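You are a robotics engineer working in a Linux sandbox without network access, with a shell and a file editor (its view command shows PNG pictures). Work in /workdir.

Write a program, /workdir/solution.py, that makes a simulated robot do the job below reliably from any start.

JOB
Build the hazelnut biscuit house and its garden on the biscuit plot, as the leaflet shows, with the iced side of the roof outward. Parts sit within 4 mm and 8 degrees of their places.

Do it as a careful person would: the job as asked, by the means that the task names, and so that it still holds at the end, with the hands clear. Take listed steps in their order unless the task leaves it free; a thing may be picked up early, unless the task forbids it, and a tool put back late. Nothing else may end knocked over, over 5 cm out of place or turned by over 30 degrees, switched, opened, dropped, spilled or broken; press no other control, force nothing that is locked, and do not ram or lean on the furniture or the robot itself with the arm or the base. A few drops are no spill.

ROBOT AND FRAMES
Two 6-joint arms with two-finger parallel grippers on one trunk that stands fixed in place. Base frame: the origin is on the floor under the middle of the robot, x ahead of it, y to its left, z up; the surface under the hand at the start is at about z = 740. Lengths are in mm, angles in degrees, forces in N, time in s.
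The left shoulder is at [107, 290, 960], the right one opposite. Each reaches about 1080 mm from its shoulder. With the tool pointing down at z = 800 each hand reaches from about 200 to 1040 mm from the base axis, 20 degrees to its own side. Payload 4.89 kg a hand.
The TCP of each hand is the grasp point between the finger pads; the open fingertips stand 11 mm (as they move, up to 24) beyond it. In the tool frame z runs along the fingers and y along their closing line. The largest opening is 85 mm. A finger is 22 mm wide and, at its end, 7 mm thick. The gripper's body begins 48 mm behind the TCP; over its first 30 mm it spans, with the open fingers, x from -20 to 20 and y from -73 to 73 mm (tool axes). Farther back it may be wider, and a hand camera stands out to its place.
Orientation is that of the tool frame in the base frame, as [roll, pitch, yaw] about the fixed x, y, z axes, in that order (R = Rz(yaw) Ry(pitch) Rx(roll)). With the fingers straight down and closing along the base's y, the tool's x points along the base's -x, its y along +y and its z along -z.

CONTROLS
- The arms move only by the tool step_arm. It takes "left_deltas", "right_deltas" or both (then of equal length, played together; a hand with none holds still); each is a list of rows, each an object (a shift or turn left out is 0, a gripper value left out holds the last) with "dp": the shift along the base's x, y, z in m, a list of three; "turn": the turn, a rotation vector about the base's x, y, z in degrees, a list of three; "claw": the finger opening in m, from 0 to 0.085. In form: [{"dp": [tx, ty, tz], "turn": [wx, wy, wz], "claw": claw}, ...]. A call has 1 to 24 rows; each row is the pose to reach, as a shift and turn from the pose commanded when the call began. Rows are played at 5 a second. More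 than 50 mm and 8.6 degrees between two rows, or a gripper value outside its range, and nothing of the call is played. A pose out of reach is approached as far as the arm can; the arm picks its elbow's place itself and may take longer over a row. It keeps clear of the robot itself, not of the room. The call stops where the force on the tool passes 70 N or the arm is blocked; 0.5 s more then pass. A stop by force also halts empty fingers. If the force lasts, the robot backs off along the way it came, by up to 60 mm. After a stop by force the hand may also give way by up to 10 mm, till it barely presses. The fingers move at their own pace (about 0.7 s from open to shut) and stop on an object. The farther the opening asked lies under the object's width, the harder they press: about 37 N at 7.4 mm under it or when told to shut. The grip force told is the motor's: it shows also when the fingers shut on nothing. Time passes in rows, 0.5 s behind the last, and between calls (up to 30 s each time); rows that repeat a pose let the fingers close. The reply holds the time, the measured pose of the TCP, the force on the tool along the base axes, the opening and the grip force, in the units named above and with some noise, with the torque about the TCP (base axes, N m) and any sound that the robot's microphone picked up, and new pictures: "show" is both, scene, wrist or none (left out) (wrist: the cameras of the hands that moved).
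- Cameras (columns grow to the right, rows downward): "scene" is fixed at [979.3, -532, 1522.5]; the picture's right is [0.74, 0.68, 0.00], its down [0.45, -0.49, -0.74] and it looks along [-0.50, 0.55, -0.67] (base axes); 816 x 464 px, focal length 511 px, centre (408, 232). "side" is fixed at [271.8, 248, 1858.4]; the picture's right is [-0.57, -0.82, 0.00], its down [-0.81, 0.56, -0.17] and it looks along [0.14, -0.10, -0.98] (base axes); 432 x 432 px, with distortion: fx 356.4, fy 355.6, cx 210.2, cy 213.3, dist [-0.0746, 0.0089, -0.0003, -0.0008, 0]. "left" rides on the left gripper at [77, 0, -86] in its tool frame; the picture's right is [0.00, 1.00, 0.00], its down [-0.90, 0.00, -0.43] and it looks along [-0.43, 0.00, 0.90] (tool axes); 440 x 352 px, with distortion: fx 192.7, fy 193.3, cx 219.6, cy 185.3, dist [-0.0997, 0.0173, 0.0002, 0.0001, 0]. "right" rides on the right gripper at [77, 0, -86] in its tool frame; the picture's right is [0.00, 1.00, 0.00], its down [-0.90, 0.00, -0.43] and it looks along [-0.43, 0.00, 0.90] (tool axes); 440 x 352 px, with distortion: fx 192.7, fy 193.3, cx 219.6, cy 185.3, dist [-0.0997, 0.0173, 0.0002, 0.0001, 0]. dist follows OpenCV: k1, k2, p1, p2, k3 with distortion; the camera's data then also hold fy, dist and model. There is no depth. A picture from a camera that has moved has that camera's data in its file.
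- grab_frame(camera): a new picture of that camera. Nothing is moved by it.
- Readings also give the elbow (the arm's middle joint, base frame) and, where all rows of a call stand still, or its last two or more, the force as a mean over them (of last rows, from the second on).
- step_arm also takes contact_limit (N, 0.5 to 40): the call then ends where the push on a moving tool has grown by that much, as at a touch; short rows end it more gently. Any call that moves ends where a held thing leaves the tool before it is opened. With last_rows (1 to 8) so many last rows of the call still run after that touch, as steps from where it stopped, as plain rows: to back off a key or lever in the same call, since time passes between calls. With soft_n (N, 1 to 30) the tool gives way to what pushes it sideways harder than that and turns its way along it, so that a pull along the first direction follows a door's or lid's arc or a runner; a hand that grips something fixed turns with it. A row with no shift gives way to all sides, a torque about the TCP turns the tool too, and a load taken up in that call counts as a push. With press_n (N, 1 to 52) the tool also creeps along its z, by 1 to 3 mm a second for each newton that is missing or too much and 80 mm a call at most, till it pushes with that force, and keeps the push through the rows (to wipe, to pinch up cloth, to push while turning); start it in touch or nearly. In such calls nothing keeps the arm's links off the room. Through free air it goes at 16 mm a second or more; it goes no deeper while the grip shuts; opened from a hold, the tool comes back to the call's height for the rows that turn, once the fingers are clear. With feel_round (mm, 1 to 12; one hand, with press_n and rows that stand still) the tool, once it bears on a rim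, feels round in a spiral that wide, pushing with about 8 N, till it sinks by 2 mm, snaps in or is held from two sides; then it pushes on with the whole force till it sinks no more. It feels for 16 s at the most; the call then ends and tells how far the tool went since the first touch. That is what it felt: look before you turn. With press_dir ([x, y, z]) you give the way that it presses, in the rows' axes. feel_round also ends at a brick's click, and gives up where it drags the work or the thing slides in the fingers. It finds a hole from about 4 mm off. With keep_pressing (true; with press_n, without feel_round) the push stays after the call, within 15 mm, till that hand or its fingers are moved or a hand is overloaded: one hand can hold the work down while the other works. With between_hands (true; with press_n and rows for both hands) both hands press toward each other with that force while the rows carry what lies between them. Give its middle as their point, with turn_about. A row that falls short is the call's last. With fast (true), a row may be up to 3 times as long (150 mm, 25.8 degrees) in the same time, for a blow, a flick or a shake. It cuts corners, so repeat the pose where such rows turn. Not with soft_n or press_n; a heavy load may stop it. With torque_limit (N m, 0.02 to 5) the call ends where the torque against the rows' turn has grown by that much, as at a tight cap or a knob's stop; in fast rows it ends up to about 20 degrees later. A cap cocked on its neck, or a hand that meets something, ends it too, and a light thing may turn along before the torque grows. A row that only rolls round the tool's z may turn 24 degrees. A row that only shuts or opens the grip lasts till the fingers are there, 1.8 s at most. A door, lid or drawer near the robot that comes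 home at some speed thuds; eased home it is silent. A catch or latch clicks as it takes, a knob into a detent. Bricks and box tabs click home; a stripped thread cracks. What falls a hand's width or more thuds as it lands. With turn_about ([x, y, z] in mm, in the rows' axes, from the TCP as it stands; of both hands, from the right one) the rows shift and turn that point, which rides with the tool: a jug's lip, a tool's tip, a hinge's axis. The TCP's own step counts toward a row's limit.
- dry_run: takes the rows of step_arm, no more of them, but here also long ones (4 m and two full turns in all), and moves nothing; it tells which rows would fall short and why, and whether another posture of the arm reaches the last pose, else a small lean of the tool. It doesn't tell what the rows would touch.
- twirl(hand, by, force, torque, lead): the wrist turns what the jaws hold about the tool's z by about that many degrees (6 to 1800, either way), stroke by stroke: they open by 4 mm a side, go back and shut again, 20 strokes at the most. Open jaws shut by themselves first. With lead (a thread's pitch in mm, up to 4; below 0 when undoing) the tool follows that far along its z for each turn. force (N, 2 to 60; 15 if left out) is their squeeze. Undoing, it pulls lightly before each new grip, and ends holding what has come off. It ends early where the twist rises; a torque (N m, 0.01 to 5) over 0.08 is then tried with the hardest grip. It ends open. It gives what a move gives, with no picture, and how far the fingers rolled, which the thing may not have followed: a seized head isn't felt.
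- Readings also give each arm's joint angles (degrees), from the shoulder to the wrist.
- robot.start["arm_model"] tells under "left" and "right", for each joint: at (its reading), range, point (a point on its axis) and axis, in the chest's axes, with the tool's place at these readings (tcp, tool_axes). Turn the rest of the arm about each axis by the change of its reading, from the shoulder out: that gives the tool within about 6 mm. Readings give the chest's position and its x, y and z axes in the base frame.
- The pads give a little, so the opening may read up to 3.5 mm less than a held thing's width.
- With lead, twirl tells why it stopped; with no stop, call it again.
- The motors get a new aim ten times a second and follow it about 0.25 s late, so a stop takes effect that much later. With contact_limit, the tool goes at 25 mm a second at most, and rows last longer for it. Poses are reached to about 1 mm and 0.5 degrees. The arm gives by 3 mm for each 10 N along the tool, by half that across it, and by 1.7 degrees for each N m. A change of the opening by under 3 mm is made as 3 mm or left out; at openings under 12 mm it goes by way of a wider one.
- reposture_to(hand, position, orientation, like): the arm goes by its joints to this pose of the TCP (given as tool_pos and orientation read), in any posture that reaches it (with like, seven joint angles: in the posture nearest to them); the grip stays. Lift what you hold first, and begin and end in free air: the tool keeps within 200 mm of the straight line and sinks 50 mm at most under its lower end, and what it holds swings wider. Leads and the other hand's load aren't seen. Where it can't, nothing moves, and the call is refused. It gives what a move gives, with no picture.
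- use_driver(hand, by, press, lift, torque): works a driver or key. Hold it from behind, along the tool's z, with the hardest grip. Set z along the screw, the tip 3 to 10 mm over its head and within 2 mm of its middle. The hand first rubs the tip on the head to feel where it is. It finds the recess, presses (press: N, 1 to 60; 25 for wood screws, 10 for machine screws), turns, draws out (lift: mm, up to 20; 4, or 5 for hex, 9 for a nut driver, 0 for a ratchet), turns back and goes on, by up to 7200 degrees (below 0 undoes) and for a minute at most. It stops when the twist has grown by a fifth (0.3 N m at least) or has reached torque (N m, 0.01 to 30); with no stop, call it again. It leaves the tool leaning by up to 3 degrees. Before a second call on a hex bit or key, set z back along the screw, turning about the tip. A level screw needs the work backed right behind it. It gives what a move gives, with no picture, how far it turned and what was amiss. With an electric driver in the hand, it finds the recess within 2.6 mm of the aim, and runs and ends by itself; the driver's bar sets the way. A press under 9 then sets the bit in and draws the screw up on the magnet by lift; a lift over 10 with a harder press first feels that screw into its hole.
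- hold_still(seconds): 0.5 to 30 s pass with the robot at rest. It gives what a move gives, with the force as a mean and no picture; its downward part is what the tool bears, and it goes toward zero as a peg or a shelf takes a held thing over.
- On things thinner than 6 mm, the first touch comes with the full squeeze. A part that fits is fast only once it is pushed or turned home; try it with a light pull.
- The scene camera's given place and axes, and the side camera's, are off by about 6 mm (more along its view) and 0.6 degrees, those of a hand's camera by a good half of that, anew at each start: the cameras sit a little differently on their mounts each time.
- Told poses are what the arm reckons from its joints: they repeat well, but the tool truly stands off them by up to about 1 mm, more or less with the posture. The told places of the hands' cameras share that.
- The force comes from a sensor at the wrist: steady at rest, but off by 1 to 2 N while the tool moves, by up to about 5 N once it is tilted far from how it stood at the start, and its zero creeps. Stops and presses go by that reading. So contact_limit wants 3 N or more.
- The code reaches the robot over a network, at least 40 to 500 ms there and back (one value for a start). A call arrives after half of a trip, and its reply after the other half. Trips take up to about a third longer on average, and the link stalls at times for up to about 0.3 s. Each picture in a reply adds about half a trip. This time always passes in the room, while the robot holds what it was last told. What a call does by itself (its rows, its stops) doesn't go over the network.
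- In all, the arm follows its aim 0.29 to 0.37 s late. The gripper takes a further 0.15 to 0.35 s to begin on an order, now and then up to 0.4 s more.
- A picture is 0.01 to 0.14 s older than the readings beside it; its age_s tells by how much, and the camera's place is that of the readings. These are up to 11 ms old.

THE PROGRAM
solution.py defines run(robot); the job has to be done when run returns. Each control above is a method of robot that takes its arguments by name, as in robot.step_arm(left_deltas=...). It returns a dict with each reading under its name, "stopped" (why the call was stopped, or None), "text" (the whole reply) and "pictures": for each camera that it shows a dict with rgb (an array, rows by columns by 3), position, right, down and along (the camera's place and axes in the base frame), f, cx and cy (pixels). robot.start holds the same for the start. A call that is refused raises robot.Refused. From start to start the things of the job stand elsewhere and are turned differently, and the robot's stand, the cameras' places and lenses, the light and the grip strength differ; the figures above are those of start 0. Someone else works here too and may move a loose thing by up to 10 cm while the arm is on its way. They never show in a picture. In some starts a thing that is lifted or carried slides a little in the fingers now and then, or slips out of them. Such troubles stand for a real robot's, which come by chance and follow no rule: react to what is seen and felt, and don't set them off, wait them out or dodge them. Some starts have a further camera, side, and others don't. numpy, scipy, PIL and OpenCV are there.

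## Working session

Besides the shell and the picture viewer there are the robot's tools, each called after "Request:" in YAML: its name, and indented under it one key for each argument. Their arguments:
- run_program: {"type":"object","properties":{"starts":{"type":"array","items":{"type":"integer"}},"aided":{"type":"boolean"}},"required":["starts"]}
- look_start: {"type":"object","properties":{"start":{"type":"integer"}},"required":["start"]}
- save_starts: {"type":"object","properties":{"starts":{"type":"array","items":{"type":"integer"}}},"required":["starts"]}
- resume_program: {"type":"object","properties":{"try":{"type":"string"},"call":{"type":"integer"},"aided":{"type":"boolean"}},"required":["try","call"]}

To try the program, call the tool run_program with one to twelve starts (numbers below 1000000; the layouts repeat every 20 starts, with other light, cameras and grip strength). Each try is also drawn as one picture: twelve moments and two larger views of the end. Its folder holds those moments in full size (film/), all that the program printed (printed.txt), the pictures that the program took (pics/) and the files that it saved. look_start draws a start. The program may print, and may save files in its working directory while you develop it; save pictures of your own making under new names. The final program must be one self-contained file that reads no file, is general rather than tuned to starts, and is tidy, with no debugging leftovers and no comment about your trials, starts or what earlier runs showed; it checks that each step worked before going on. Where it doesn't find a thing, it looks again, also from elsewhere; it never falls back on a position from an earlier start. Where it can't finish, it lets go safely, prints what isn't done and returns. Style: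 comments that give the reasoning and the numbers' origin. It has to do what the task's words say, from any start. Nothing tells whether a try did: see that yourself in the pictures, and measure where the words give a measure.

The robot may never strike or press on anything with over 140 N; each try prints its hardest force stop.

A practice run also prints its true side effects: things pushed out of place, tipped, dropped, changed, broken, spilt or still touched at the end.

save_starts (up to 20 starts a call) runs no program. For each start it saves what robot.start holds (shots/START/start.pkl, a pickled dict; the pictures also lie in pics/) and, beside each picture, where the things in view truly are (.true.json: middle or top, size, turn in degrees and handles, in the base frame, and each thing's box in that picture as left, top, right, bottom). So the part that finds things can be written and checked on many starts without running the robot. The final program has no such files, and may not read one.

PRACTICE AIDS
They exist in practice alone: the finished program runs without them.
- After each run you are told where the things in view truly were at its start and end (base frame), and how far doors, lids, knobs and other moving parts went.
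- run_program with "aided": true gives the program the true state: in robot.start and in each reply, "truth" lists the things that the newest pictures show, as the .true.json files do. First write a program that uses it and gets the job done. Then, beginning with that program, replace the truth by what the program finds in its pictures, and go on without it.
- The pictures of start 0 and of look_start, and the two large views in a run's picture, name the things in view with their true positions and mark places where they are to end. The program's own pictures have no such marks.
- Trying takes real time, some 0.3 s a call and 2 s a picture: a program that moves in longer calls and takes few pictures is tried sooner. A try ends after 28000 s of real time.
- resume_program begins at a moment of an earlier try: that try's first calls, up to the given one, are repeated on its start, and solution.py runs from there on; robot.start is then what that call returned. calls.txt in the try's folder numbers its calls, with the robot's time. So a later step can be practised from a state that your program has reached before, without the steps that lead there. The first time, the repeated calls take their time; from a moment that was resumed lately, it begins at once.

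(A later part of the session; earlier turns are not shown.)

```bash
cd /workdir; ls; ls dev dev/parts runs; wc -l dev/parts/*; cat dev/mk.sh dev/wrap.py dev/lg.sh
```

```text
__pycache__
dev
pics
runs
shots
solution.py
start0
v
dev:
AB1.pkl
all.py
ba.py
cal.py
col.pkl
dv.py
extra.py
geo.py
lay.py
leaf.py
lg.sh
lib.py
m1.pkl
mk.sh
mm.pkl
mont.py
ortho.py
parts
q1.pkl
rect.py
show.py
t1.py
t2.py
t3.py
t4.py
t5.py
t6.py
t7.py
t8.py
t9.py
wrap.py

dev/parts:
10_geo.py
20_see.py
25_fit.py
30_world.py
40_arm.py
50_plan.py
60_scene.py
70_build.py

runs:
002_start1
003_start1
004_start1
005_start1
006_start1
006_start21
007_start2
007_start3
007_start4
007_start5
007_start6
007_start7
008_start1
009_start10
009_start11
009_start12
009_start13
009_start14
009_start15
009_start8
009_start9
010_start0
010_start11
010_start3
010_start9
011_start0
011_start3
011_start9
012_start0
012_start13
012_start3
013_start13
013_start9
  239 dev/parts/10_geo.py
  100 dev/parts/20_see.py
  152 dev/parts/25_fit.py
  113 dev/parts/30_world.py
  196 dev/parts/40_arm.py
  208 dev/parts/50_plan.py
   92 dev/parts/60_scene.py
  227 dev/parts/70_build.py
 1327 total
#!/bin/bash
# mk.sh dev : program + logging wrapper ; mk.sh : the program alone
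cd /workdir/dev
if [ "$1" = dev ]; then cat parts/*.py wrap.py > ../solution.py; else cat parts/*.py > ../solution.py; fi
python3 -m py_compile ../solution.py && wc -l ../solution.py
# development wrapper: logging and recording around the real program
import sys, pickle, traceback, time, os
np.set_printoptions(precision=2, suppress=True, linewidth=200)
LOG=open('log.txt','w'); EVENTS=[]; STATE={}
def log(*a):
    b=STATE.get('b'); print('%7.1f'%(b.hands[0].readings['clock'] if b else 0),*a,file=LOG); LOG.flush()
def snapshot(b):
    s=b.scene
    return dict(plot=s.plot,built={k.name:v for k,v in s.built.items()},racks=list(s.racks),packed=[[(x.kind,x.pose) for x in p] for p in s.packed],
                loose=[(x.kind,x.pose) for x in s.loose],mounts=[h.mount for h in b.hands],tints=[h.tint for h in b.hands],loads=[h.load and (h.load.kind,h.load.pose) for h in b.hands])
def callers(n=4):
    return [f.name for f in traceback.extract_stack()[:-2] if f.name not in ('wrapped','<listcomp>','<genexpr>')][-n:]
class Proxy:
    def __init__(s,r): s.r=r; s.start=r.start; s.Refused=r.Refused; s.n=0
    def __getattr__(s,name):
        def wrapped(**kw):
            rep=getattr(s.r,name)(**kw); s.n+=1
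            if name=='step_arm':
                side='left' if 'left_deltas' in kw else 'right'; rows=kw[side+'_deltas']
                log('   #%d'%s.n,side[0],'/'.join(callers(3)),len(rows),'dp',np.array(rows[-1]['dp'])*1000,{k:v for k,v in kw.items() if 'deltas' not in k} or '','->',np.array(rep[side+'_tool_pos']),np.array(rep[side+'_orientation']),'F',np.array(rep[side+'_force']),'w',rep[side+'_gripper_width'],rep[side+'_gripper_force'],rep['stopped'] or '', [l for l in rep['text'].split('\n') if 'sound' in l or 'heard' in l] or '')
            if rep.get('pictures'):
                b=STATE['b']
                for cam,p in rep['pictures'].items():
                    q=dict(p); q['rgb']=cv2.imencode('.png',np.asarray(p['rgb'],np.uint8))[1].tobytes()
                    EVENTS.append(dict(call=s.n,cam=cam,picture=q,readings={k:v for k,v in b.hands[0].readings.items() if k not in('pictures','arm_model','text','truth')},truth=rep.get('truth'),state=snapshot(b),by=callers(),step=STATE.get('step')))
                    STATE['truth']=rep.get('truth')
                    log('   #%d'%s.n,'picture',len(EVENTS)-1,cam,'/'.join(callers()))
            return rep
        return wrapped
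def patch(cls,name,after=None,before=None):
    old=getattr(cls,name)
    def wrapped(self,*a,**k):
        if before: before(self,*a,**k)
        r=old(self,*a,**k)
        if after: after(r,self,*a,**k)
        return r
    setattr(cls,name,wrapped)
patch(Builder,'__init__',after=lambda r,b,*a:STATE.update(b=b))
patch(Builder,'build',before=lambda b,step,*a:(STATE.update(step=step.name),log('=====',step.name)))
patch(Fit,'refine',after=lambda r,f,*a,**k:log('  fit',callers(3)[:-1],f.first[0].kind,len(f.first),'step',f.step[:6],f.step[6:] if f.step[6:].any() else '','sup %.2f seen %.0f'%(f.support,f.seen)) if 'locate' not in callers(3) else None)
patch(Trouble,'__init__',before=lambda t,*a:log('!!!!! TROUBLE',*a))
_icing=icing
def icing(*a):
    r=_icing(*a); log('  icing',r); return r
if os.path.exists('/workdir/dev/extra.py'): exec(open('/workdir/dev/extra.py').read())
_run=run
def run(robot):
    try: _run(Proxy(robot))
    except BaseException:
        log(traceback.format_exc()); print('EXC at',STATE.get('step'),traceback.format_exc()[-500:])
    finally:
        pickle.dump(dict(events=EVENTS,start={k:v for k,v in robot.start.items() if k!='pictures'}),open('events.pkl','wb'))
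#!/bin/bash
# lg.sh run from to : compact log between two step names
sed -n "/===== $2/,/===== ${3:-NOTHING}/p" /workdir/runs/$1/log.txt | grep -vE "^ *(File|~|\^|[a-z_]+[.( =])" | sed -E "s/\[ +/[/g; s/ +/ /g; s#/along/follow##; s#/follow##; s/\{'contact_limit': ([0-9.]+)\}/L\1/; s/'//g" | cut -c1-${W:-190}
```

```bash
cd /workdir/dev/parts; cat 10_geo.py 20_see.py
```

```text
import itertools

import cv2
import numpy as np
from scipy.ndimage import maximum_filter
from scipy.spatial.transform import Rotation

# ----------------------------------------------------------------------------- frames

def frame(position=(0, 0, 0), axes=None):
    pose = np.eye(4)
    pose[:3, 3] = position
    if axes is not None:
        pose[:3, :3] = axes
    return pose


def shift(x=0.0, y=0.0, z=0.0):
    return frame((x, y, z))


def turn(x=0.0, y=0.0, z=0.0):
    """The frame of a rotation vector in degrees."""
    return frame(axes=cv2.Rodrigues(np.radians([x, y, z]).astype(float))[0])


def nudge(step):
    """The frame of a six-vector: shift, then rotation vector."""
    return shift(*step[:3]) @ turn(*step[3:])


def inverse(pose):
    return frame(-pose[:3, 3] @ pose[:3, :3], pose[:3, :3].T)


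def carry(pose, points):
    return np.asarray(points, float) @ pose[:3, :3].T + pose[:3, 3]


def between(start, goal):
    """Shift and rotation vector, along the outer axes, that take one pose to another."""
    spin = Rotation.from_matrix(goal[:3, :3] @ start[:3, :3].T).as_rotvec(degrees=True)
    return goal[:3, 3] - start[:3, 3], spin


def moved(pose, by, spin=(0, 0, 0)):
    return frame(pose[:3, 3] + by, turn(*spin)[:3, :3] @ pose[:3, :3])


def unit(vectors):
    return vectors / np.maximum(np.linalg.norm(vectors, axis=-1, keepdims=True), 1e-9)


def grid(*axes):
    return np.stack(np.meshgrid(*axes, indexing="ij"), -1).reshape(-1, len(axes)).astype(float)


def span(limit, step):
    count = int(round(limit / step))
    return np.arange(-count, count + 1) * step


def lookup(image, points):
    """Bilinear samples of an image at (column, row) points of any shape."""
    flat = np.asarray(points, np.float32).reshape(-1, 2)
    padded = np.vstack([flat, np.zeros((1024 - len(flat) % 1024, 2), np.float32)])
    values = cv2.remap(image, padded.reshape(-1, 1024, 2), None, cv2.INTER_LINEAR,
                       borderMode=cv2.BORDER_REPLICATE)
    return values.reshape(len(padded), -1)[:len(flat)].reshape(points.shape[:-1] + image.shape[2:])


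# ----------------------------------------------------------------------------- shapes

PANEL = np.array([[1, 0, 0], [0, 0, -1], [0, 1, 0]], float)    # outline in x-z, thickness along y


class Shape:
    """A prism: an outline with holes, drawn out from `low` to `high`."""

    MARGIN = 40

    def __init__(self, loops, low, high, colour=None, axes=np.eye(3), pitch=3.0):
        self.colour, self.low, self.high, self.axes = colour, low, high, axes
        self.loops = []
        for index, loop in enumerate(loops):
            loop = np.array(loop, float)
            anticlockwise = cv2.contourArea(loop.astype(np.float32), True) > 0
            self.loops.append(loop if anticlockwise == (index == 0) else loop[::-1])
        self.starts = np.vstack(self.loops)
        self.sides = np.vstack([np.roll(loop, -1, 0) - loop for loop in self.loops])
        self.least = np.append(self.starts.min(0), low)
        self.most = np.append(self.starts.max(0), high)
        self.centre = axes @ (self.least + self.most) / 2
        self.radius = np.linalg.norm(self.most - self.least) / 2
        self._make_field()
        self._make_edges(pitch)

    def _make_field(self):
        """Signed distance to the outline, in half millimetre cells."""
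        self.corner = self.least[:2] - self.MARGIN
        size = np.ceil((self.most[:2] + self.MARGIN - self.corner) * 2).astype(int)
        mask = np.zeros(size[::-1], np.uint8)
        cv2.fillPoly(mask, [np.round((loop - self.corner) * 32).astype(np.int32) for loop in self.loops],
                     1, shift=4)
        outside, inside = (cv2.distanceTransform(m, cv2.DIST_L2, 5) for m in (1 - mask, mask))
        self.field = np.where(mask > 0, 1 - inside, outside).astype(np.float32) / 2

    def _make_edges(self, pitch):
        """Points along all edges, each with its direction and the normals of its two faces."""
        def stations(length):
            count = max(1, round(length / pitch))
            return (np.arange(count) + 0.5) / count

        up, rows = np.array([0, 0, 1.0]), []
        for loop in self.loops:
            sides = np.roll(loop, -1, 0) - loop
            normals = unit(np.c_[sides[:, 1], -sides[:, 0], np.zeros(len(loop))])
            for start, side, normal, before in zip(loop, sides, normals, np.roll(normals, 1, 0)):
                for share in stations(np.linalg.norm(side)):
                    for height, face in ((self.low, -up), (self.high, up)):
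                        rows.append([[*(start + share * side), height], unit(np.append(side, 0)), face, normal])
                if np.cross(before, normal)[2] > 0.05:
                    for share in stations(self.high - self.low):
                        rows.append([[*start, self.low + share * (self.high - self.low)], up, before, normal])
        self.points, self.tangents, self.normals_a, self.normals_b = np.swapaxes(rows, 0, 1) @ self.axes.T
        flat = grid(*(a + stations(b - a) * (b - a) for a, b in zip(self.least[:2], self.most[:2])))
        flat = flat[self.outline_distance(flat) < -1]
        levels = self.low + stations((self.high - self.low) / 2.5) * (self.high - self.low)
        self.core = np.vstack([np.c_[flat, np.full(len(flat), z)] for z in levels]) @ self.axes.T

    def outline_distance(self, flat):
        return lookup(self.field, (flat - self.corner) * 2)

    def distance(self, points):
        """Signed distance to the solid; it levels off at MARGIN."""
        local = points @ self.axes
        across = self.outline_distance(local[..., :2])
        along = np.maximum(self.low - local[..., 2], local[..., 2] - self.high)
        return (np.hypot(np.maximum(across, 0), np.maximum(along, 0))
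                + np.minimum(np.maximum(across, along), 0))

    def ray_hits(self, origin, rays):
        """How far each ray runs till it meets the solid, inf where it misses."""
        origin, rays = origin @ self.axes, rays @ self.axes
        depth = np.full(len(rays), np.inf)
        with np.errstate(divide="ignore", invalid="ignore"):
            a, b = (self.least - origin) / rays, (self.most - origin) / rays
            enter, leave = np.minimum(a, b), np.maximum(a, b)
            near = np.flatnonzero((enter.max(1) <= leave.min(1)) & (leave.min(1) > 0))
            if not len(near):
                return depth
            rays, enter, leave = rays[near, :2], enter[near, 2], leave[near, 2]
            on_cap = self.outline_distance(origin[:2] + np.clip(enter, -1e4, 1e4)[:, None] * rays) < 0
            gap = self.starts - origin[:2]
            skew = rays[:, :1] * self.sides[:, 1] - rays[:, 1:] * self.sides[:, 0]
            run = (gap[:, 0] * self.sides[:, 1] - gap[:, 1] * self.sides[:, 0]) / skew
            share = (gap[:, 0] * rays[:, 1:] - gap[:, 1] * rays[:, :1]) / skew
            on_side = (share >= 0) & (share <= 1) & (run >= np.maximum(enter, 0)[:, None]) & (run <= leave[:, None])
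        depth[near] = np.where(on_cap & (enter > 0), enter, np.where(on_side, run, np.inf).min(1))
        return depth


def box(x, y, width, height):
    return [(x + a * width / 2, y + b * height / 2) for a, b in ((-1, -1), (1, -1), (1, 1), (-1, 1))]


def arc(x, y, radius, degrees):
    return [(x + radius * np.cos(a), y + radius * np.sin(a)) for a in np.radians(degrees)]


def ring(x, y, radius, corners=16):
    return arc(x, y, radius, (np.arange(corners) + 0.5) * 360 / corners)


def panel(right_half, colour, holes=()):
    """A symmetric biscuit panel, 7 mm thick, from the right half of its outline."""
    left_half = [(-x, z) for x, z in right_half[::-1] if x > 0]
    return Shape([list(right_half) + left_half, *holes], -3.5, 3.5, colour, PANEL)


def tab(half):
    return [(half - 2, -9), (half, -7), (half, 0)]


# Sizes as measured in rectified hand camera pictures.  A part's z = 0 is the level at which
# it stands on the biscuit (for the roof its middle, for a crown the foot's level).
GABLE = [(41.9, 0), (43.9, 2), (43.9, 34), (52.1, 34), (52.1, 2), (54.1, 0), (64, 0), (64, 56), (40.6, 79.4),
         (47.7, 86.5), (47.7, 89.3), (40.3, 96.7), (37.5, 96.7), (30.4, 89.6), (0, 120)]
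ARCH = np.linspace(0, 75, 6)
SHAPES = {
    "wall": panel(tab(30) + [(62, 0), (62, 65), (52.1, 65), (50.1, 63), (50.1, 33.5), (41.9, 33.5), (41.9, 63),
                             (39.9, 65)], "orange"),
    "doorway gable": panel([(0, 47)] + arc(0, 33, 14, ARCH[::-1]) + [(14, 0)] + GABLE, "orange"),
    "window gable": panel(GABLE, "orange", [ring(0, 64.5, 12.5, 12)]),
    "door": panel(tab(10) + [(14, 0)] + arc(0, 31, 14, ARCH) + [(0, 45)], "dark"),
    "roof": panel([(68, -48.5), (68, 48.5)], "dark", [box(x, 0, 8.8, 16) for x in (-46, 46)]),
    "foot": panel(tab(13) + [(26, 0), (26, 3), (17, 21.5), (21, 21.5), (11.5, 46), (6, 46), (4, 44), (4, 23)],
                  "green"),
    "crown": panel([(4, 24), (4, 2), (6, 0), (26, 0), (26, 3), (17.5, 22), (21.5, 22), (12, 46), (15, 46),
                    (2, 76)], "green"),
    "fence": panel(tab(20) + [(30, 0), (30, 25), (22.5, 32), (15, 25), (7.5, 32), (0, 25)], "orange"),
    "post": Shape([ring(0, 0, 6)], -9, 46, "golden"),
    "roll": Shape([ring(0, 0, 6)], -64, 64, "golden"),
    "chimney": Shape([box(0, 0, 18, 18)], -9, 121, "pale"),
}
SLOTS = [(-48, 15, 8, 61), (48, 15, 8, 61), (-112, 60, 27, 8), (112, 60, 27, 8), (32, 100, 19, 19),
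         (-132, -35, 8, 41), (132, -35, 8, 41), (-85, -100, 41, 8), (85, -100, 41, 8), (-20, -51, 8, 21)]
BISCUIT = Shape([box(0, 0, 300, 240)] + [box(*slot) for slot in SLOTS]
                + [ring(x, -100, 7, 8) for x in (-26, 26)], -10, 0, "biscuit", pitch=4.0)
BOARD = Shape([box(0, 0, 320, 260)], -20, -10, pitch=8.0)


class Body:
    def __init__(self, kind, shape, pose):
        self.kind, self.shape, self.pose = kind, shape, pose

    def at(self, pose):
        return Body(self.kind, self.shape, pose)

    @property
    def centre(self):
        return carry(self.pose, self.shape.centre)

    def distance(self, points):
        return self.shape.distance(carry(inverse(self.pose), points))


def part(kind, pose):
    return Body(kind, SHAPES[kind], pose)


def first_hits(bodies, origin, rays):
    """For each ray the distance to the nearest body, and that body's index (-1 for none)."""
    depths = [np.full(len(rays), 1e9)]
    for body in bodies:
        back = inverse(body.pose)
        depths.append(body.shape.ray_hits(carry(back, origin), rays @ back[:3, :3].T))
    return np.min(depths, 0), np.argmin(depths, 0) - 1


# ----------------------------------------------------------------------------- the gripper

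def gripper_boxes(opening):
    """The hand as boxes (least corner, most corner) in the tool frame.

    The jaws swing on links, so the tips come 13 mm forward as they shut.  The widths were
    measured in pictures of one hand taken by the other.
    """
    half, tip = opening / 2, fingertip(opening)
    boxes = [((-20, -45, -75), (20, 45, -48)), ((-38, -42, -150), (38, 42, -75)),
             ((-57, -18, -122), (-30, 18, -83)), ((38, -22, -116), (100, 22, -83))]
    knuckle = min(half + 31, 68)
    for x, inner, outer, back, front in (
            (11, half, half + 7, 38, 0), (7.5, half, half + 14, 40, 6),
            (15, half + 4, half + 22, 47, 38), (16, half + 4, knuckle + 3, 58, 44),
            (19, 6, (knuckle + 70) / 2 + 3, 72, 58), (19.5, 6, 68, 100, 72)):
        for a, b in ((inner, outer), (-outer, -inner)):
            boxes.append(((-x, a, tip - back), (x, b, tip - front)))
    return np.array(boxes, float)


def fingertip(opening):
    """How far the tips stand beyond the TCP: 11 mm open, 24.5 mm shut, along the links' arc."""
    return float(np.interp(opening, [0, 12, 30, 50, 70, 85], [24.5, 24.5, 23.3, 20.5, 15.8, 11]))


# ----------------------------------------------------------------------------- pictures

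class View:
    """A picture with its camera; `mount` is the correction found for the camera's told pose."""

    def __init__(self, picture, mount=np.eye(4), hands=(), tint=(0.0, 0.0)):
        self.rgb = np.asarray(picture["rgb"], np.float32)
        self.told = frame(picture["position"], np.array([picture[k] for k in ("right", "down", "along")], float).T)
        self.mount, self.tint = mount, tint
        self.focal = np.array([picture["f"], picture.get("fy", picture["f"])], float)
        self.middle = np.array([picture["cx"], picture["cy"]], float)
        self.distortion = np.array(picture.get("dist", [0] * 5), float)
        self.maps = {}
        self.clear = self._mask(hands)

    @property
    def pose(self):
        return self.told @ self.mount

    def project(self, points, camera=None):
        local = carry(inverse(self.pose if camera is None else camera), points)
        flat = np.clip(local[..., :2] / np.maximum(local[..., 2:], 1e-3), -3, 3)
        x, y = flat[..., 0], flat[..., 1]
        r2 = x * x + y * y
        k1, k2, p1, p2, _ = self.distortion
        skew = np.stack([2 * p1 * x * y + p2 * (r2 + 2 * x * x), p1 * (r2 + 2 * y * y) + 2 * p2 * x * y], -1)
        near = np.minimum(r2, 3.0)                  # the lens model holds only inside the picture
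        return (flat * (1 + k1 * near + k2 * near * near)[..., None] + skew) * self.focal + self.middle

    def hues(self):
        """Log red/green, log blue/green and log brightness, each about 0 on the table's wood."""
        logs = np.log(cv2.GaussianBlur(self.rgb, (0, 0), 0.6) + 8)
        green = logs[..., 1]
        return (logs[..., 0] - green - 0.125 - self.tint[0], logs[..., 2] - green + 0.24 - self.tint[1],
                green - np.percentile(green[self.clear > 0], 70))

    def likeness(self, colour):
        """For each pixel, from 0 to 1, how well it fits a kind of biscuit.

        All the wood lies on the line red = -blue / 2, lit or shaded.  Orange and chocolate
        lie 0.12 and 0.17 to its red side, green far to the other, and the golden rods are
        0.24 less blue than the table.  The pale wafer differs from wood in brightness alone.
        """
        if not self.maps:
            red, blue, light = self.hues()
            off_wood = red + blue / 2

            def ramp(value, zero, one):
                return np.clip((value - zero) / (one - zero), 0, 1)

            self.maps = {
                "biscuit": ramp(light, -1.3, 0.0),
                "orange": ramp(off_wood, 0.02, 0.09) * ramp(red, 0.07, 0.19) * ramp(blue, 0.0, -0.12),
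                "dark": ramp(off_wood, 0.03, 0.11) * ramp(blue, -0.12, -0.02) * ramp(light, -0.1, -0.5),
                "green": ramp(off_wood, -0.12, -0.36),
                "golden": ramp(blue, -0.08, -0.24) * ramp(off_wood, 0.1, 0.03) * ramp(red, -0.1, -0.02)
                          * ramp(light, -1.0, -0.6),
                "pale": ramp(light, -0.6, 0.3) * ramp(blue, -0.14, -0.06)}
        return self.maps[colour]

    def _mask(self, hands):
        """1 where the picture shows the room, 0 on the hands and on the rim."""
        mask = np.zeros(self.rgb.shape[:2], np.uint8)
        for tool, opening in hands:
            for least, most in gripper_boxes(opening)[4:]:
                corners = self.project(carry(tool, grid(*zip(least, most))))
                cv2.fillConvexPoly(mask, cv2.convexHull(np.round(corners).astype(np.int32)), 1)
            for least, most in gripper_boxes(opening)[:1]:
                corners = self.project(carry(tool, grid(*zip(least, most))))
                cv2.fillConvexPoly(mask, cv2.convexHull(np.round(corners).astype(np.int32)), 1)
        mask[[0, -1]] = mask[:, [0, -1]] = 1
        return 1 - cv2.dilate(mask, np.ones((7, 7), np.uint8)).astype(np.float32)
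```

```bash
cd /workdir/dev/parts; cat 25_fit.py 30_world.py 40_arm.py
```

```text
FAINT = ("golden", "pale")      # too like the plot or the wood to go by colour alone: any edge counts


class Outline:
    """The edge points of a body that a view shows, in the body's frame.

    A part counts with its silhouette only, since its faces differ little in shade; the
    plot counts with all rims of its top, since its slots are dark from every side.
    """

    def __init__(self, view, body, others):
        shape, eye = body.shape, view.pose[:3, 3]
        sight = carry(inverse(body.pose), eye) - shape.points
        is_plot = shape is BISCUIT
        if is_plot:
            keep, outward = shape.normals_a[:, 2] > 0.5, shape.normals_b
        else:
            keep = (shape.normals_a * sight).sum(1) * (shape.normals_b * sight).sum(1) < 0
            outward = shape.normals_a + shape.normals_b
        points, tangents, outward, sight = (a[keep] for a in (shape.points, shape.tangents, outward, sight))
        aside = unit(np.cross(tangents, sight))
        aside *= np.sign((aside * outward).sum(1))[:, None]
        depth = np.linalg.norm(sight, axis=1)
        aside *= depth[:, None] / view.focal[0]                     # about one pixel

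        pixels = view.project(carry(body.pose, points))
        along = view.project(carry(body.pose, points + tangents)) - pixels
        normals = unit(along[:, ::-1] * [1, -1])
        normals *= np.sign(((view.project(carry(body.pose, points + aside)) - pixels) * normals).sum(1))[:, None]
        keep = lookup(view.clear, pixels) > 0.9

        bodies = [body] + others
        hues = np.array([b.shape.colour for b in bodies] + [None], object)
        inner_depth, _ = first_hits(others, eye, unit(carry(body.pose, points - aside) - eye))
        outer_depth, outer = first_hits(others if is_plot else bodies, eye,
                                        unit(carry(body.pose, points + 2 * aside) - eye))
        keep &= np.minimum(inner_depth, outer_depth) > depth - 2
        if not is_plot:
            # The shadows between the racks' rails look like biscuit, so edges there are left out.
            keep &= (hues[outer] != shape.colour) & (hues[outer] != "rail")
        self.view, self.body = view, body
        self.points, self.normals = points[keep], normals[keep]
        # Points crowd on foreshortened edges; under 3 pixels apart they tell the same.
        self.weights = np.minimum(np.linalg.norm(along[keep], axis=1), 1.0)

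    def contrast(self, poses):
        """For each pose of the body, how much more the inside is like it than the outside."""
        likeness = self.view.likeness(self.body.shape.colour)
        pixels = self.view.project(self.points @ np.swapaxes(poses[:, :3, :3], 1, 2) + poses[:, None, :3, 3])
        step = 1.5 * self.normals
        score = lookup(likeness, pixels - step) - lookup(likeness, pixels + step)
        if self.body.shape.colour in FAINT:
            jump = lookup(self.view.rgb, pixels - step) - lookup(self.view.rgb, pixels + step)
            score = score / 2 + np.minimum(np.linalg.norm(jump, axis=-1) / 80, 0.5)
        return score @ self.weights

    def find(self, pixels, reach):
        """The edge next to each pixel, along its normal, and whether there is one."""
        steps = span(reach + 2, 0.5)
        spots = pixels[:, None] + self.normals[:, None] * steps[:, None]
        sideways = self.normals[:, None, ::-1] * [1, -1]
        colours = sum(lookup(self.view.rgb, spots + k * sideways) for k in (-0.7, 0, 0.7)) / 3
        like = lookup(self.view.likeness(self.body.shape.colour), spots)
        strength = np.linalg.norm(colours[:, 2:] + np.roll(colours, -1, 1)[:, 2:]
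                                  - colours[:, :-2] - np.roll(colours, 1, 1)[:, :-2], axis=2)[:, 2:-2] / 3
        before, here, after = strength[:, :-2], strength[:, 1:-1], strength[:, 2:]
        falls = (like[:, :-6] - like[:, 6:])[:, 1:-1]
        if self.body.shape.colour in FAINT:
            falls = np.maximum(falls, 0) + 0.3
        merit = ((here >= before) & (here > after) & (here > 5) & (falls > 0.15)) * falls * np.sqrt(here)
        merit = merit * np.exp(-0.5 * (steps[4:-4] / reach) ** 2)
        rows, best = np.arange(len(pixels)), merit.argmax(1)
        a, b, c = before[rows, best], here[rows, best], after[rows, best]
        offset = steps[4:-4][best] + 0.25 * np.clip((a - c) / np.minimum(a - 2 * b + c, -1e-6), -1, 1)
        return pixels + self.normals * offset[:, None], merit[rows, best] > 0


class Fit:
    """Moves a rigid group of bodies till their edges lie on those in the views."""

    def __init__(self, views, bodies, others=(), about=None):
        self.views, self.first = views, bodies
        self.others = [b for b in others if b not in bodies]
        self.about = frame(bodies[0].centre, bodies[0].pose[:3, :3]) if about is None else about
        self.step = np.zeros(12)                    # of the group about `about`, of the camera
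        self.support = self.seen = 0.0

    def change(self, step=None):
        return self.about @ nudge((self.step if step is None else step)[:6]) @ inverse(self.about)

    @property
    def pose(self):
        return self.change() @ self.first[0].pose

    def outlines(self):
        bodies = [b.at(self.change() @ b.pose) for b in self.first]
        return [(old, Outline(view, new, [b for b in bodies if b is not new] + self.others))
                for view in self.views for old, new in zip(self.first, bodies)]

    def search(self, *ranges):
        """Tries every step of a grid (six lists of values) and takes the best."""
        steps = self.step[:6] + grid(*ranges)
        changes = np.tile(np.eye(4), (len(steps), 1, 1))
        changes[:, :3, :3] = Rotation.from_rotvec(steps[:, 3:], degrees=True).as_matrix()
        changes[:, :3, 3] = steps[:, :3]
        changes = self.about @ changes @ inverse(self.about)
        scores = sum(outline.contrast(changes @ body.pose) for body, outline in self.outlines())
        self.step[:6] = steps[np.argmax(scores)]
        return self

    def refine(self, spread, reaches=(3, 2, 1.5), mount=(0,) * 6):
        """Robust least squares; `spread` is how far each of the six steps may be off, 0 holds it.

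        Afterwards `seen` is the length of outline in view, in points, and `support` the share
        of it that has an edge within a pixel.
        """
        spread = np.array([*spread, *mount], float)
        free, prior = np.flatnonzero(spread), self.step.copy()
        for reach in reaches:
            outlines = [(body, outline) for body, outline in self.outlines() if len(outline.points)]
            if not outlines:
                self.support = self.seen = 0.0
                return self

            def pixels(step):
                change, camera = self.change(step), nudge(step[6:])
                return [o.view.project(carry(change @ body.pose, o.points), o.view.pose @ camera)
                        for body, o in outlines]

            edges, found = (np.concatenate(a) for a in zip(
                *(o.find(p, reach) for (_, o), p in zip(outlines, pixels(self.step)))))
            normals, weights = (np.concatenate(a) for a in zip(*((o.normals, o.weights) for _, o in outlines)))

            def misses(step):
                return ((np.concatenate(pixels(step)) - edges) * normals).sum(1)

            miss = misses(self.step)
            slopes = np.array([(misses(self.step + 0.05 * np.eye(12)[k]) - miss) / 0.05 for k in free])
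            slopes, update = slopes.reshape(len(free), len(miss)), np.zeros(len(free))
            for scale in np.array([1.0, 0.6, 0.4, 0.3, 0.25]) * reach:
                # Neighbouring points share their errors, so each counts as good to one pixel only.
                trust = slopes * weights * found / (1 + ((miss + update @ slopes) / scale) ** 2) ** 2
                stiffness = 1 / spread[free] ** 2
                update = np.linalg.solve(trust @ slopes.T + np.diag(stiffness),
                                         stiffness * (prior - self.step)[free] - trust @ miss)
            self.step[free] += update
            self.seen = weights.sum()
            self.support = weights @ (found & (abs(miss + update @ slopes) < 1.0)) / self.seen
            self.miss = (miss + update @ slopes)[found]
        return self


# ----------------------------------------------------------------------------- the kit

def rails(x, y, length):
    return [Shape([box(x + side * 7, y, 5, length)], 0, 8, "rail", pitch=5.0) for side in (-1, 1)]


def in_row(x, y, z):
    return shift(x, y, z) @ turn(z=-90)


# A rack's frame lies on its floor, 8 mm over the table, with x across its rows.  Each rack
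# is listed as the parts that it is packed with and the wood that it is made of.
RACKS = [
    ([("wall", in_row(-127.5, 0, 9)), ("wall", in_row(-76.5, 0, 9)),
      ("roof", in_row(-25.5, 0, 48.5)), ("roof", in_row(25.5, 0, 48.5)),
      ("doorway gable", in_row(76.5, 0, 0)), ("window gable", in_row(127.5, 0, 0)),
      ("chimney", in_row(100, -100, 9))],
     [Shape([box(0, -24, 306, 212)], -8, 0, pitch=8.0), Shape([ring(100, -100, 18, 8)], 0, 10, "rail", pitch=5.0)]
     + [rail for x in np.arange(-127.5, 128, 51) for rail in rails(x, 0, 140)]),
    ([("roll", shift(-127.5, -30, 16) @ turn(90)), ("door", in_row(-76.5, -30, 9)),
      ("post", in_row(-127.5, 80, 9)), ("post", in_row(-76.5, 80, 9))]
     + [(kind, in_row(x, y, z)) for y in (-50, 50)
        for kind, x, z in (("fence", -25.5, 9), ("fence", 25.5, 9), ("foot", 76.5, 9), ("crown", 127.5, 0))],
     [Shape([box(0, 0, 306, 218)], -8, 0, pitch=8.0)] + rails(-76.5, -30, 60)
     + [Shape([ring(x, 80, 12, 8)], 0, 10, "rail", pitch=5.0) for x in (-127.5, -76.5)]
     + [Shape([box(-127.5, y, 20, 8)], 0, 14, "rail", pitch=5.0) for y in (-65, 5)]
     + [rail for x in np.arange(-25.5, 128, 51) for rail in rails(x, 0, 200)])]


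# ----------------------------------------------------------------------------- finding things

TABLE_AREA = ((260, 900), (-640, 640))      # x and y within the arms' reach


def sweep(views, pattern, height, area=TABLE_AREA, count=4):
    """The best poses of a pattern that stands level at a height, over all places and headings.

    The pattern is a list of (colour, points, weight).  Each colour's likeness is mapped onto
    level grids, so that the score of all places at once is a sum of shifted slices.
    """
    cell, pad = 4.0, 56
    xs, ys = (np.arange(low - pad * cell, high + pad * cell, cell) for low, high in area)
    flat, layers = grid(xs, ys), {}

    def layer(colour, level):
        if (colour, level) not in layers:
            total, seen = 0.0, 0.0
            for view in views:
                pixels = view.project(np.c_[flat, np.full(len(flat), height + level)])
                clear = lookup(view.clear, pixels)
                total, seen = total + clear * lookup(view.likeness(colour), pixels), seen + clear
            unseen = 0.8 if colour == "biscuit" else 0.0       # the wood is nearly as bright
            mean = (total + 0.05 * unseen) / (seen + 0.05)
            layers[colour, level] = cv2.blur(mean.reshape(len(xs), len(ys)).astype(np.float32), (2, 2))
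        return layers[colour, level]

    best = np.full((len(xs) - 2 * pad, len(ys) - 2 * pad), -np.inf, np.float32)
    heading = np.zeros_like(best)
    for yaw in np.arange(-180, 180, 3.0):
        score = np.zeros_like(best)
        for colour, points, weight in pattern:
            total = np.zeros_like(best)
            for x, y, z in carry(turn(z=yaw), points):
                i, j = pad + round(x / cell + 0.5), pad + round(y / cell + 0.5)
                total += layer(colour, 8 * round(z / 8))[i:i + best.shape[0], j:j + best.shape[1]]
            score += total * (weight / len(points))
        heading[score > best] = yaw
        best = np.maximum(best, score)
    peaks = np.argwhere(best == maximum_filter(best, 11))
    peaks = peaks[np.argsort(-best[tuple(peaks.T)])][:count]
    return [shift(xs[pad + i], ys[pad + j], height) @ turn(z=heading[i, j]) for i, j in peaks]


def thinned(points, count):
    return points[np.random.default_rng(0).permutation(len(points))[:count]]


def plot_pattern():
    """Dark in the slots and on the board's rim, bright beside them."""
    flat = grid(span(168, 2), span(138, 2))
    edge = BISCUIT.outline_distance(flat)
    inside = (abs(flat) < (148, 118)).all(1)
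    points = np.c_[flat, np.zeros(len(flat))]
    return [("biscuit", thinned(points[(edge > 2) & inside], 40), -1.0),
            ("biscuit", thinned(points[(abs(edge - 4) < 2) & ~inside], 50), -1.0),
            ("biscuit", thinned(points[abs(edge + 8) < 2], 70), 2.0)]


def parts_pattern(bodies):
    """Each colour where the parts have it, and not in the air over and around them."""
    pattern = []
    for colour in sorted({body.shape.colour for body in bodies} - set(FAINT)):
        own = [body for body in bodies if body.shape.colour == colour]
        points = np.vstack([thinned(carry(body.pose, body.shape.core), 16) for body in own])
        around = np.vstack([points + (x, y, 0) for x in (-60, 0, 60) for y in (-60, 0, 60)])
        around = around[(np.min([body.distance(around) for body in own], 0) > 35)
                        & (np.linalg.norm(around[:, :2], axis=1) < 215)]
        pattern += [(colour, points, 1.0), (colour, thinned(around, 30), -0.5)]
    return pattern


def locate(views, bodies, pattern, height, others=(), area=TABLE_AREA):
    """Where a level group of bodies, given in its own frame, stands: (pose, support)."""
    results = []
    for guess in sweep(views, pattern, height, area):
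        for start in (guess, guess @ turn(z=180)):
            fit = Fit(views, [b.at(start @ b.pose) for b in bodies], others, start)
            fit.search(span(12, 3), span(12, 3), [0], [0], [0], span(4.5, 1.5))
            fit.refine((5, 5, 2, 0, 0, 2), (3, 2))
            results.append((fit.change() @ start, fit.support * min(1.0, fit.seen / 150), fit.support * fit.seen))
    return max(results, key=lambda result: result[1])[:2]


# ----------------------------------------------------------------------------- the arms

DOWN = frame(axes=np.diag([-1.0, 1.0, -1.0]))
CAMERA = frame((77, 0, -86), np.array([[0, 1, 0], [-0.9026, 0, -0.4306], [-0.4306, 0, 0.9026]]).T)
ROW_TIME = 0.2
TURN_SPEED = 40.0       # degrees a second, just under the 8.6 that a row may turn


class Trouble(Exception):
    """A step went wrong in a way that looking and trying again may mend."""


class Dropped(Trouble):
    pass


def stance_poses(stances):
    """Tool poses of stances: place, lean (a level rotation vector) and heading."""
    stances = np.atleast_2d(stances)
    zero = np.zeros(len(stances))
    spin = (Rotation.from_rotvec(np.c_[stances[:, 3:5], zero], degrees=True)
            * Rotation.from_rotvec(np.c_[zero, zero, stances[:, 5]], degrees=True))
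    poses = np.tile(np.eye(4), (len(stances), 1, 1))
    poses[:, :3, :3], poses[:, :3, 3] = spin.as_matrix() @ DOWN[:3, :3], stances[:, :3]
    return poses


def paced(stances, speed):
    """Rows along a line of stances: easing in and out, and slow at bends, which the arm would cut."""
    def lengths(line):
        steps = np.diff(line, axis=0)
        spin = np.linalg.norm(steps[:, 3:5], axis=1) + abs(steps[:, 5])
        return steps, np.maximum(np.linalg.norm(steps[:, :3], axis=1), spin * speed / TURN_SPEED)

    def resampled(line, marks, at):
        return np.array([np.interp(at, marks, column) for column in line.T]).T

    stances = np.asarray(stances, float)
    run = np.append(0, np.cumsum(lengths(stances)[1] + 1e-6))
    dense = resampled(stances, run, np.linspace(0, run[-1], int(run[-1] / 3) + 3))
    steps, length = lengths(dense)
    heading = steps[:, :3] / np.maximum(length, 1e-6)[:, None]
    bend = np.linalg.norm(np.diff(heading, axis=0), axis=1)
    limit = np.minimum(speed, np.r_[30, 60 / np.maximum(bend, 1e-3), 30])
    run = np.append(0, np.cumsum(length))
    limit = np.sqrt(np.min(limit[None] ** 2 + 2 * 500 * abs(run[:, None] - run[None]), axis=1))
    time = np.append(0, np.cumsum(2 * length / (limit[1:] + limit[:-1]) + 1e-9))
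    return list(stance_poses(resampled(dense, time, np.linspace(0, time[-1], int(time[-1] / ROW_TIME) + 2)[1:])))


class Hand:
    """One arm with its gripper and camera.  All moves are reckoned from the measured pose."""

    def __init__(self, robot, side, readings):
        self.robot, self.side, self.readings = robot, side, readings
        self.sign = 1 if side == "left" else -1
        self.mount, self.tint = np.eye(4), (0.0, 0.0)
        self.load = None                            # the held part, posed in the tool frame
        self.least_width = 0.0
        model = robot.start["arm_model"][side]
        self.real = [k for k, axis in enumerate(model["axis"]) if any(axis)]
        self.at, self.ranges, self.pivots, self.axes = (
            np.array(model[key], float)[self.real] for key in ("at", "range", "point", "axis"))
        self.chest = frame(readings["chest position"], np.array(readings["chest axes"], float).T)
        self.tool = frame(model["tcp"], np.array(model["tool_axes"], float).T)

    @property
    def pose(self):
        axes = Rotation.from_euler("xyz", self.readings[self.side + "_orientation"], degrees=True).as_matrix()
        return frame(self.readings[self.side + "_tool_pos"], axes)

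    @property
    def opening(self):
        return self.readings[self.side + "_gripper_width"]

    @property
    def squeeze(self):
        return self.readings[self.side + "_gripper_force"]

    @property
    def joints(self):
        return np.array(self.readings[self.side + "_joint angles"], float)[self.real]

    def chain(self, joints):
        """The tool's pose, and a point on each joint's axis with that axis."""
        pose, pivots, axes = self.chest, [], []
        for pivot, axis, angle in zip(self.pivots, self.axes, joints - self.at):
            pivots.append(carry(pose, pivot))
            axes.append(pose[:3, :3] @ axis)
            spin = turn(*(axis * angle))
            pose = pose @ frame(pivot - spin[:3, :3] @ pivot, spin[:3, :3])
        return pose @ self.tool, np.array(pivots), np.array(axes)

    def solve(self, pose):
        """Joint angles for a pose in the start's posture, or None if they come near a limit."""
        joints = self.at.copy()
        for _ in range(30):
            tool, pivots, axes = self.chain(joints)
            spin = cv2.Rodrigues(pose[:3, :3] @ tool[:3, :3].T)[0].ravel()
            miss = np.append((pose[:3, 3] - tool[:3, 3]) / 300, spin)
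            if abs(miss).max() < 0.004:
                joints[5] = (joints[5] + 180) % 360 - 180
                inside = (joints > self.ranges[:, 0] + 2.5).all() and (joints < self.ranges[:, 1] - 2.5).all()
                # The arm is unsteady with the elbow stretched or the wrist's axes in line.
                return joints if inside and joints[2] > 10 and 22 < abs(joints[4]) < 158 else None
            slopes = np.hstack([np.cross(axes, tool[:3, 3] - pivots) / 300, axes]).T
            step = np.degrees(np.linalg.solve(slopes.T @ slopes + 1e-3 * np.eye(6), slopes.T @ miss))
            joints = joints + step / max(1.0, abs(step[:5]).max() / 25, abs(step[5]) / 60)
        return None

    def strain(self, *poses):
        """0 for poses in easy reach, more as the elbow stretches or the last joint nears its stop."""
        joints = [self.solve(pose) for pose in poses]
        if any(angles is None for angles in joints):
            return np.inf
        return max(max(40 - angles[2], 0) / 4 + max(abs(angles[5]) - 150, 0) / 4 for angles in joints)

    def links(self, joints):
        """Points along the arm from the elbow to the gripper; the links are about 50 mm in radius."""
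        tool, pivots, _ = self.chain(joints)
        corners = [*pivots[2:5], pivots[5] - 100 * tool[:3, 2], pivots[5]]
        return np.vstack([np.linspace(a, b, int(np.linalg.norm(b - a) / 35) + 2)
                          for a, b in zip(corners, corners[1:])])

    def stance(self, pose=None):
        """A pose as a stance, its heading counted so that the last joint stays off its stop."""
        joints = self.joints if pose is None else self.solve(pose)
        if joints is None:
            raise Trouble("out of reach")
        pose = self.pose if pose is None else pose
        axis = np.cross([0, 0, 1], -pose[:3, 2])
        lean = unit(axis) * np.degrees(np.arctan2(np.linalg.norm(axis), -pose[2, 2]))
        level = turn(*-lean) @ pose @ DOWN
        heading, near = np.degrees(np.arctan2(level[1, 0], level[0, 0])), self.sign * (joints[5] - joints[0])
        return np.r_[pose[:3, 3], lean[:2], near + (heading - near + 180) % 360 - 180]

    def follow(self, poses, claw=None, **options):
        """Plays rows; False if a touch or an overload ended them."""
        for first in range(0, len(poses), 24):
            rows = []
            for pose in poses[first:first + 24]:
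                by, spin = between(self.pose, pose)
                rows.append({"dp": (by / 1000).tolist(), "turn": spin.tolist()})
                if claw is not None:
                    rows[-1]["claw"] = float(claw) / 1000
            self.readings.update(self.robot.step_arm(**{self.side + "_deltas": rows}, **options))
            stopped = self.readings["stopped"]
            if self.load is not None and ("left the tool" in str(stopped) or self.opening < self.least_width):
                kind, self.load = self.load.kind, None
                raise Dropped(f"the {kind} slipped out of the fingers")
            if stopped:
                return False
        return True

    def along(self, stances, speed, claw=None):
        rows = paced(stances, speed)
        if not self.follow(rows + rows[-1:], claw):
            raise Trouble("the arm was stopped on its way")
        if np.linalg.norm(between(self.pose, rows[-1])[0]) > 6:
            raise Trouble("the arm fell short")

    def straight(self, *poses, speed=100.0, claw=None):
        self.along([self.stance()] + [self.stance(pose) for pose in poses], speed, claw)

    def feel(self, goal, speed=10.0, limit=4.0):
        """Goes straight toward a pose till it touches something; True if it got there untouched.

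        A stop takes 0.3 s and the arm pushes back with 3.3 N a millimetre, so each 10 mm/s
        may add 10 N to the limit.
        """
        start = self.pose
        by, spin = between(start, goal)
        count = int(max(np.linalg.norm(by) / (speed * ROW_TIME), np.linalg.norm(spin) / 2)) + 1
        rows = [moved(start, by * k / count, spin * k / count) for k in range(1, count + 1)]
        for first in range(0, count, 24):
            if not self.follow(rows[first:first + 24], contact_limit=limit):
                return False
        return True

    def fingers(self, claw):
        if self.load is not None and claw > self.opening:
            self.load = None
        self.follow([self.pose] * 2, claw)

    def view(self, picture=None):
        picture = picture or self.robot.grab_frame(camera=self.side)["pictures"][self.side]
        return View(picture, self.mount, [(self.pose, self.opening)], self.tint)


def viewpoint(target, distance, heading=0.0, lean=(0, 0), above=18.0):
    """The tool pose that has a target in the clear upper part of its camera's picture."""
    pose = stance_poses([0, 0, 0, *lean, heading])[0]
    sight = carry(pose @ CAMERA @ turn(above), [0, 0, distance])
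    return moved(pose, np.asarray(target) - sight)
```

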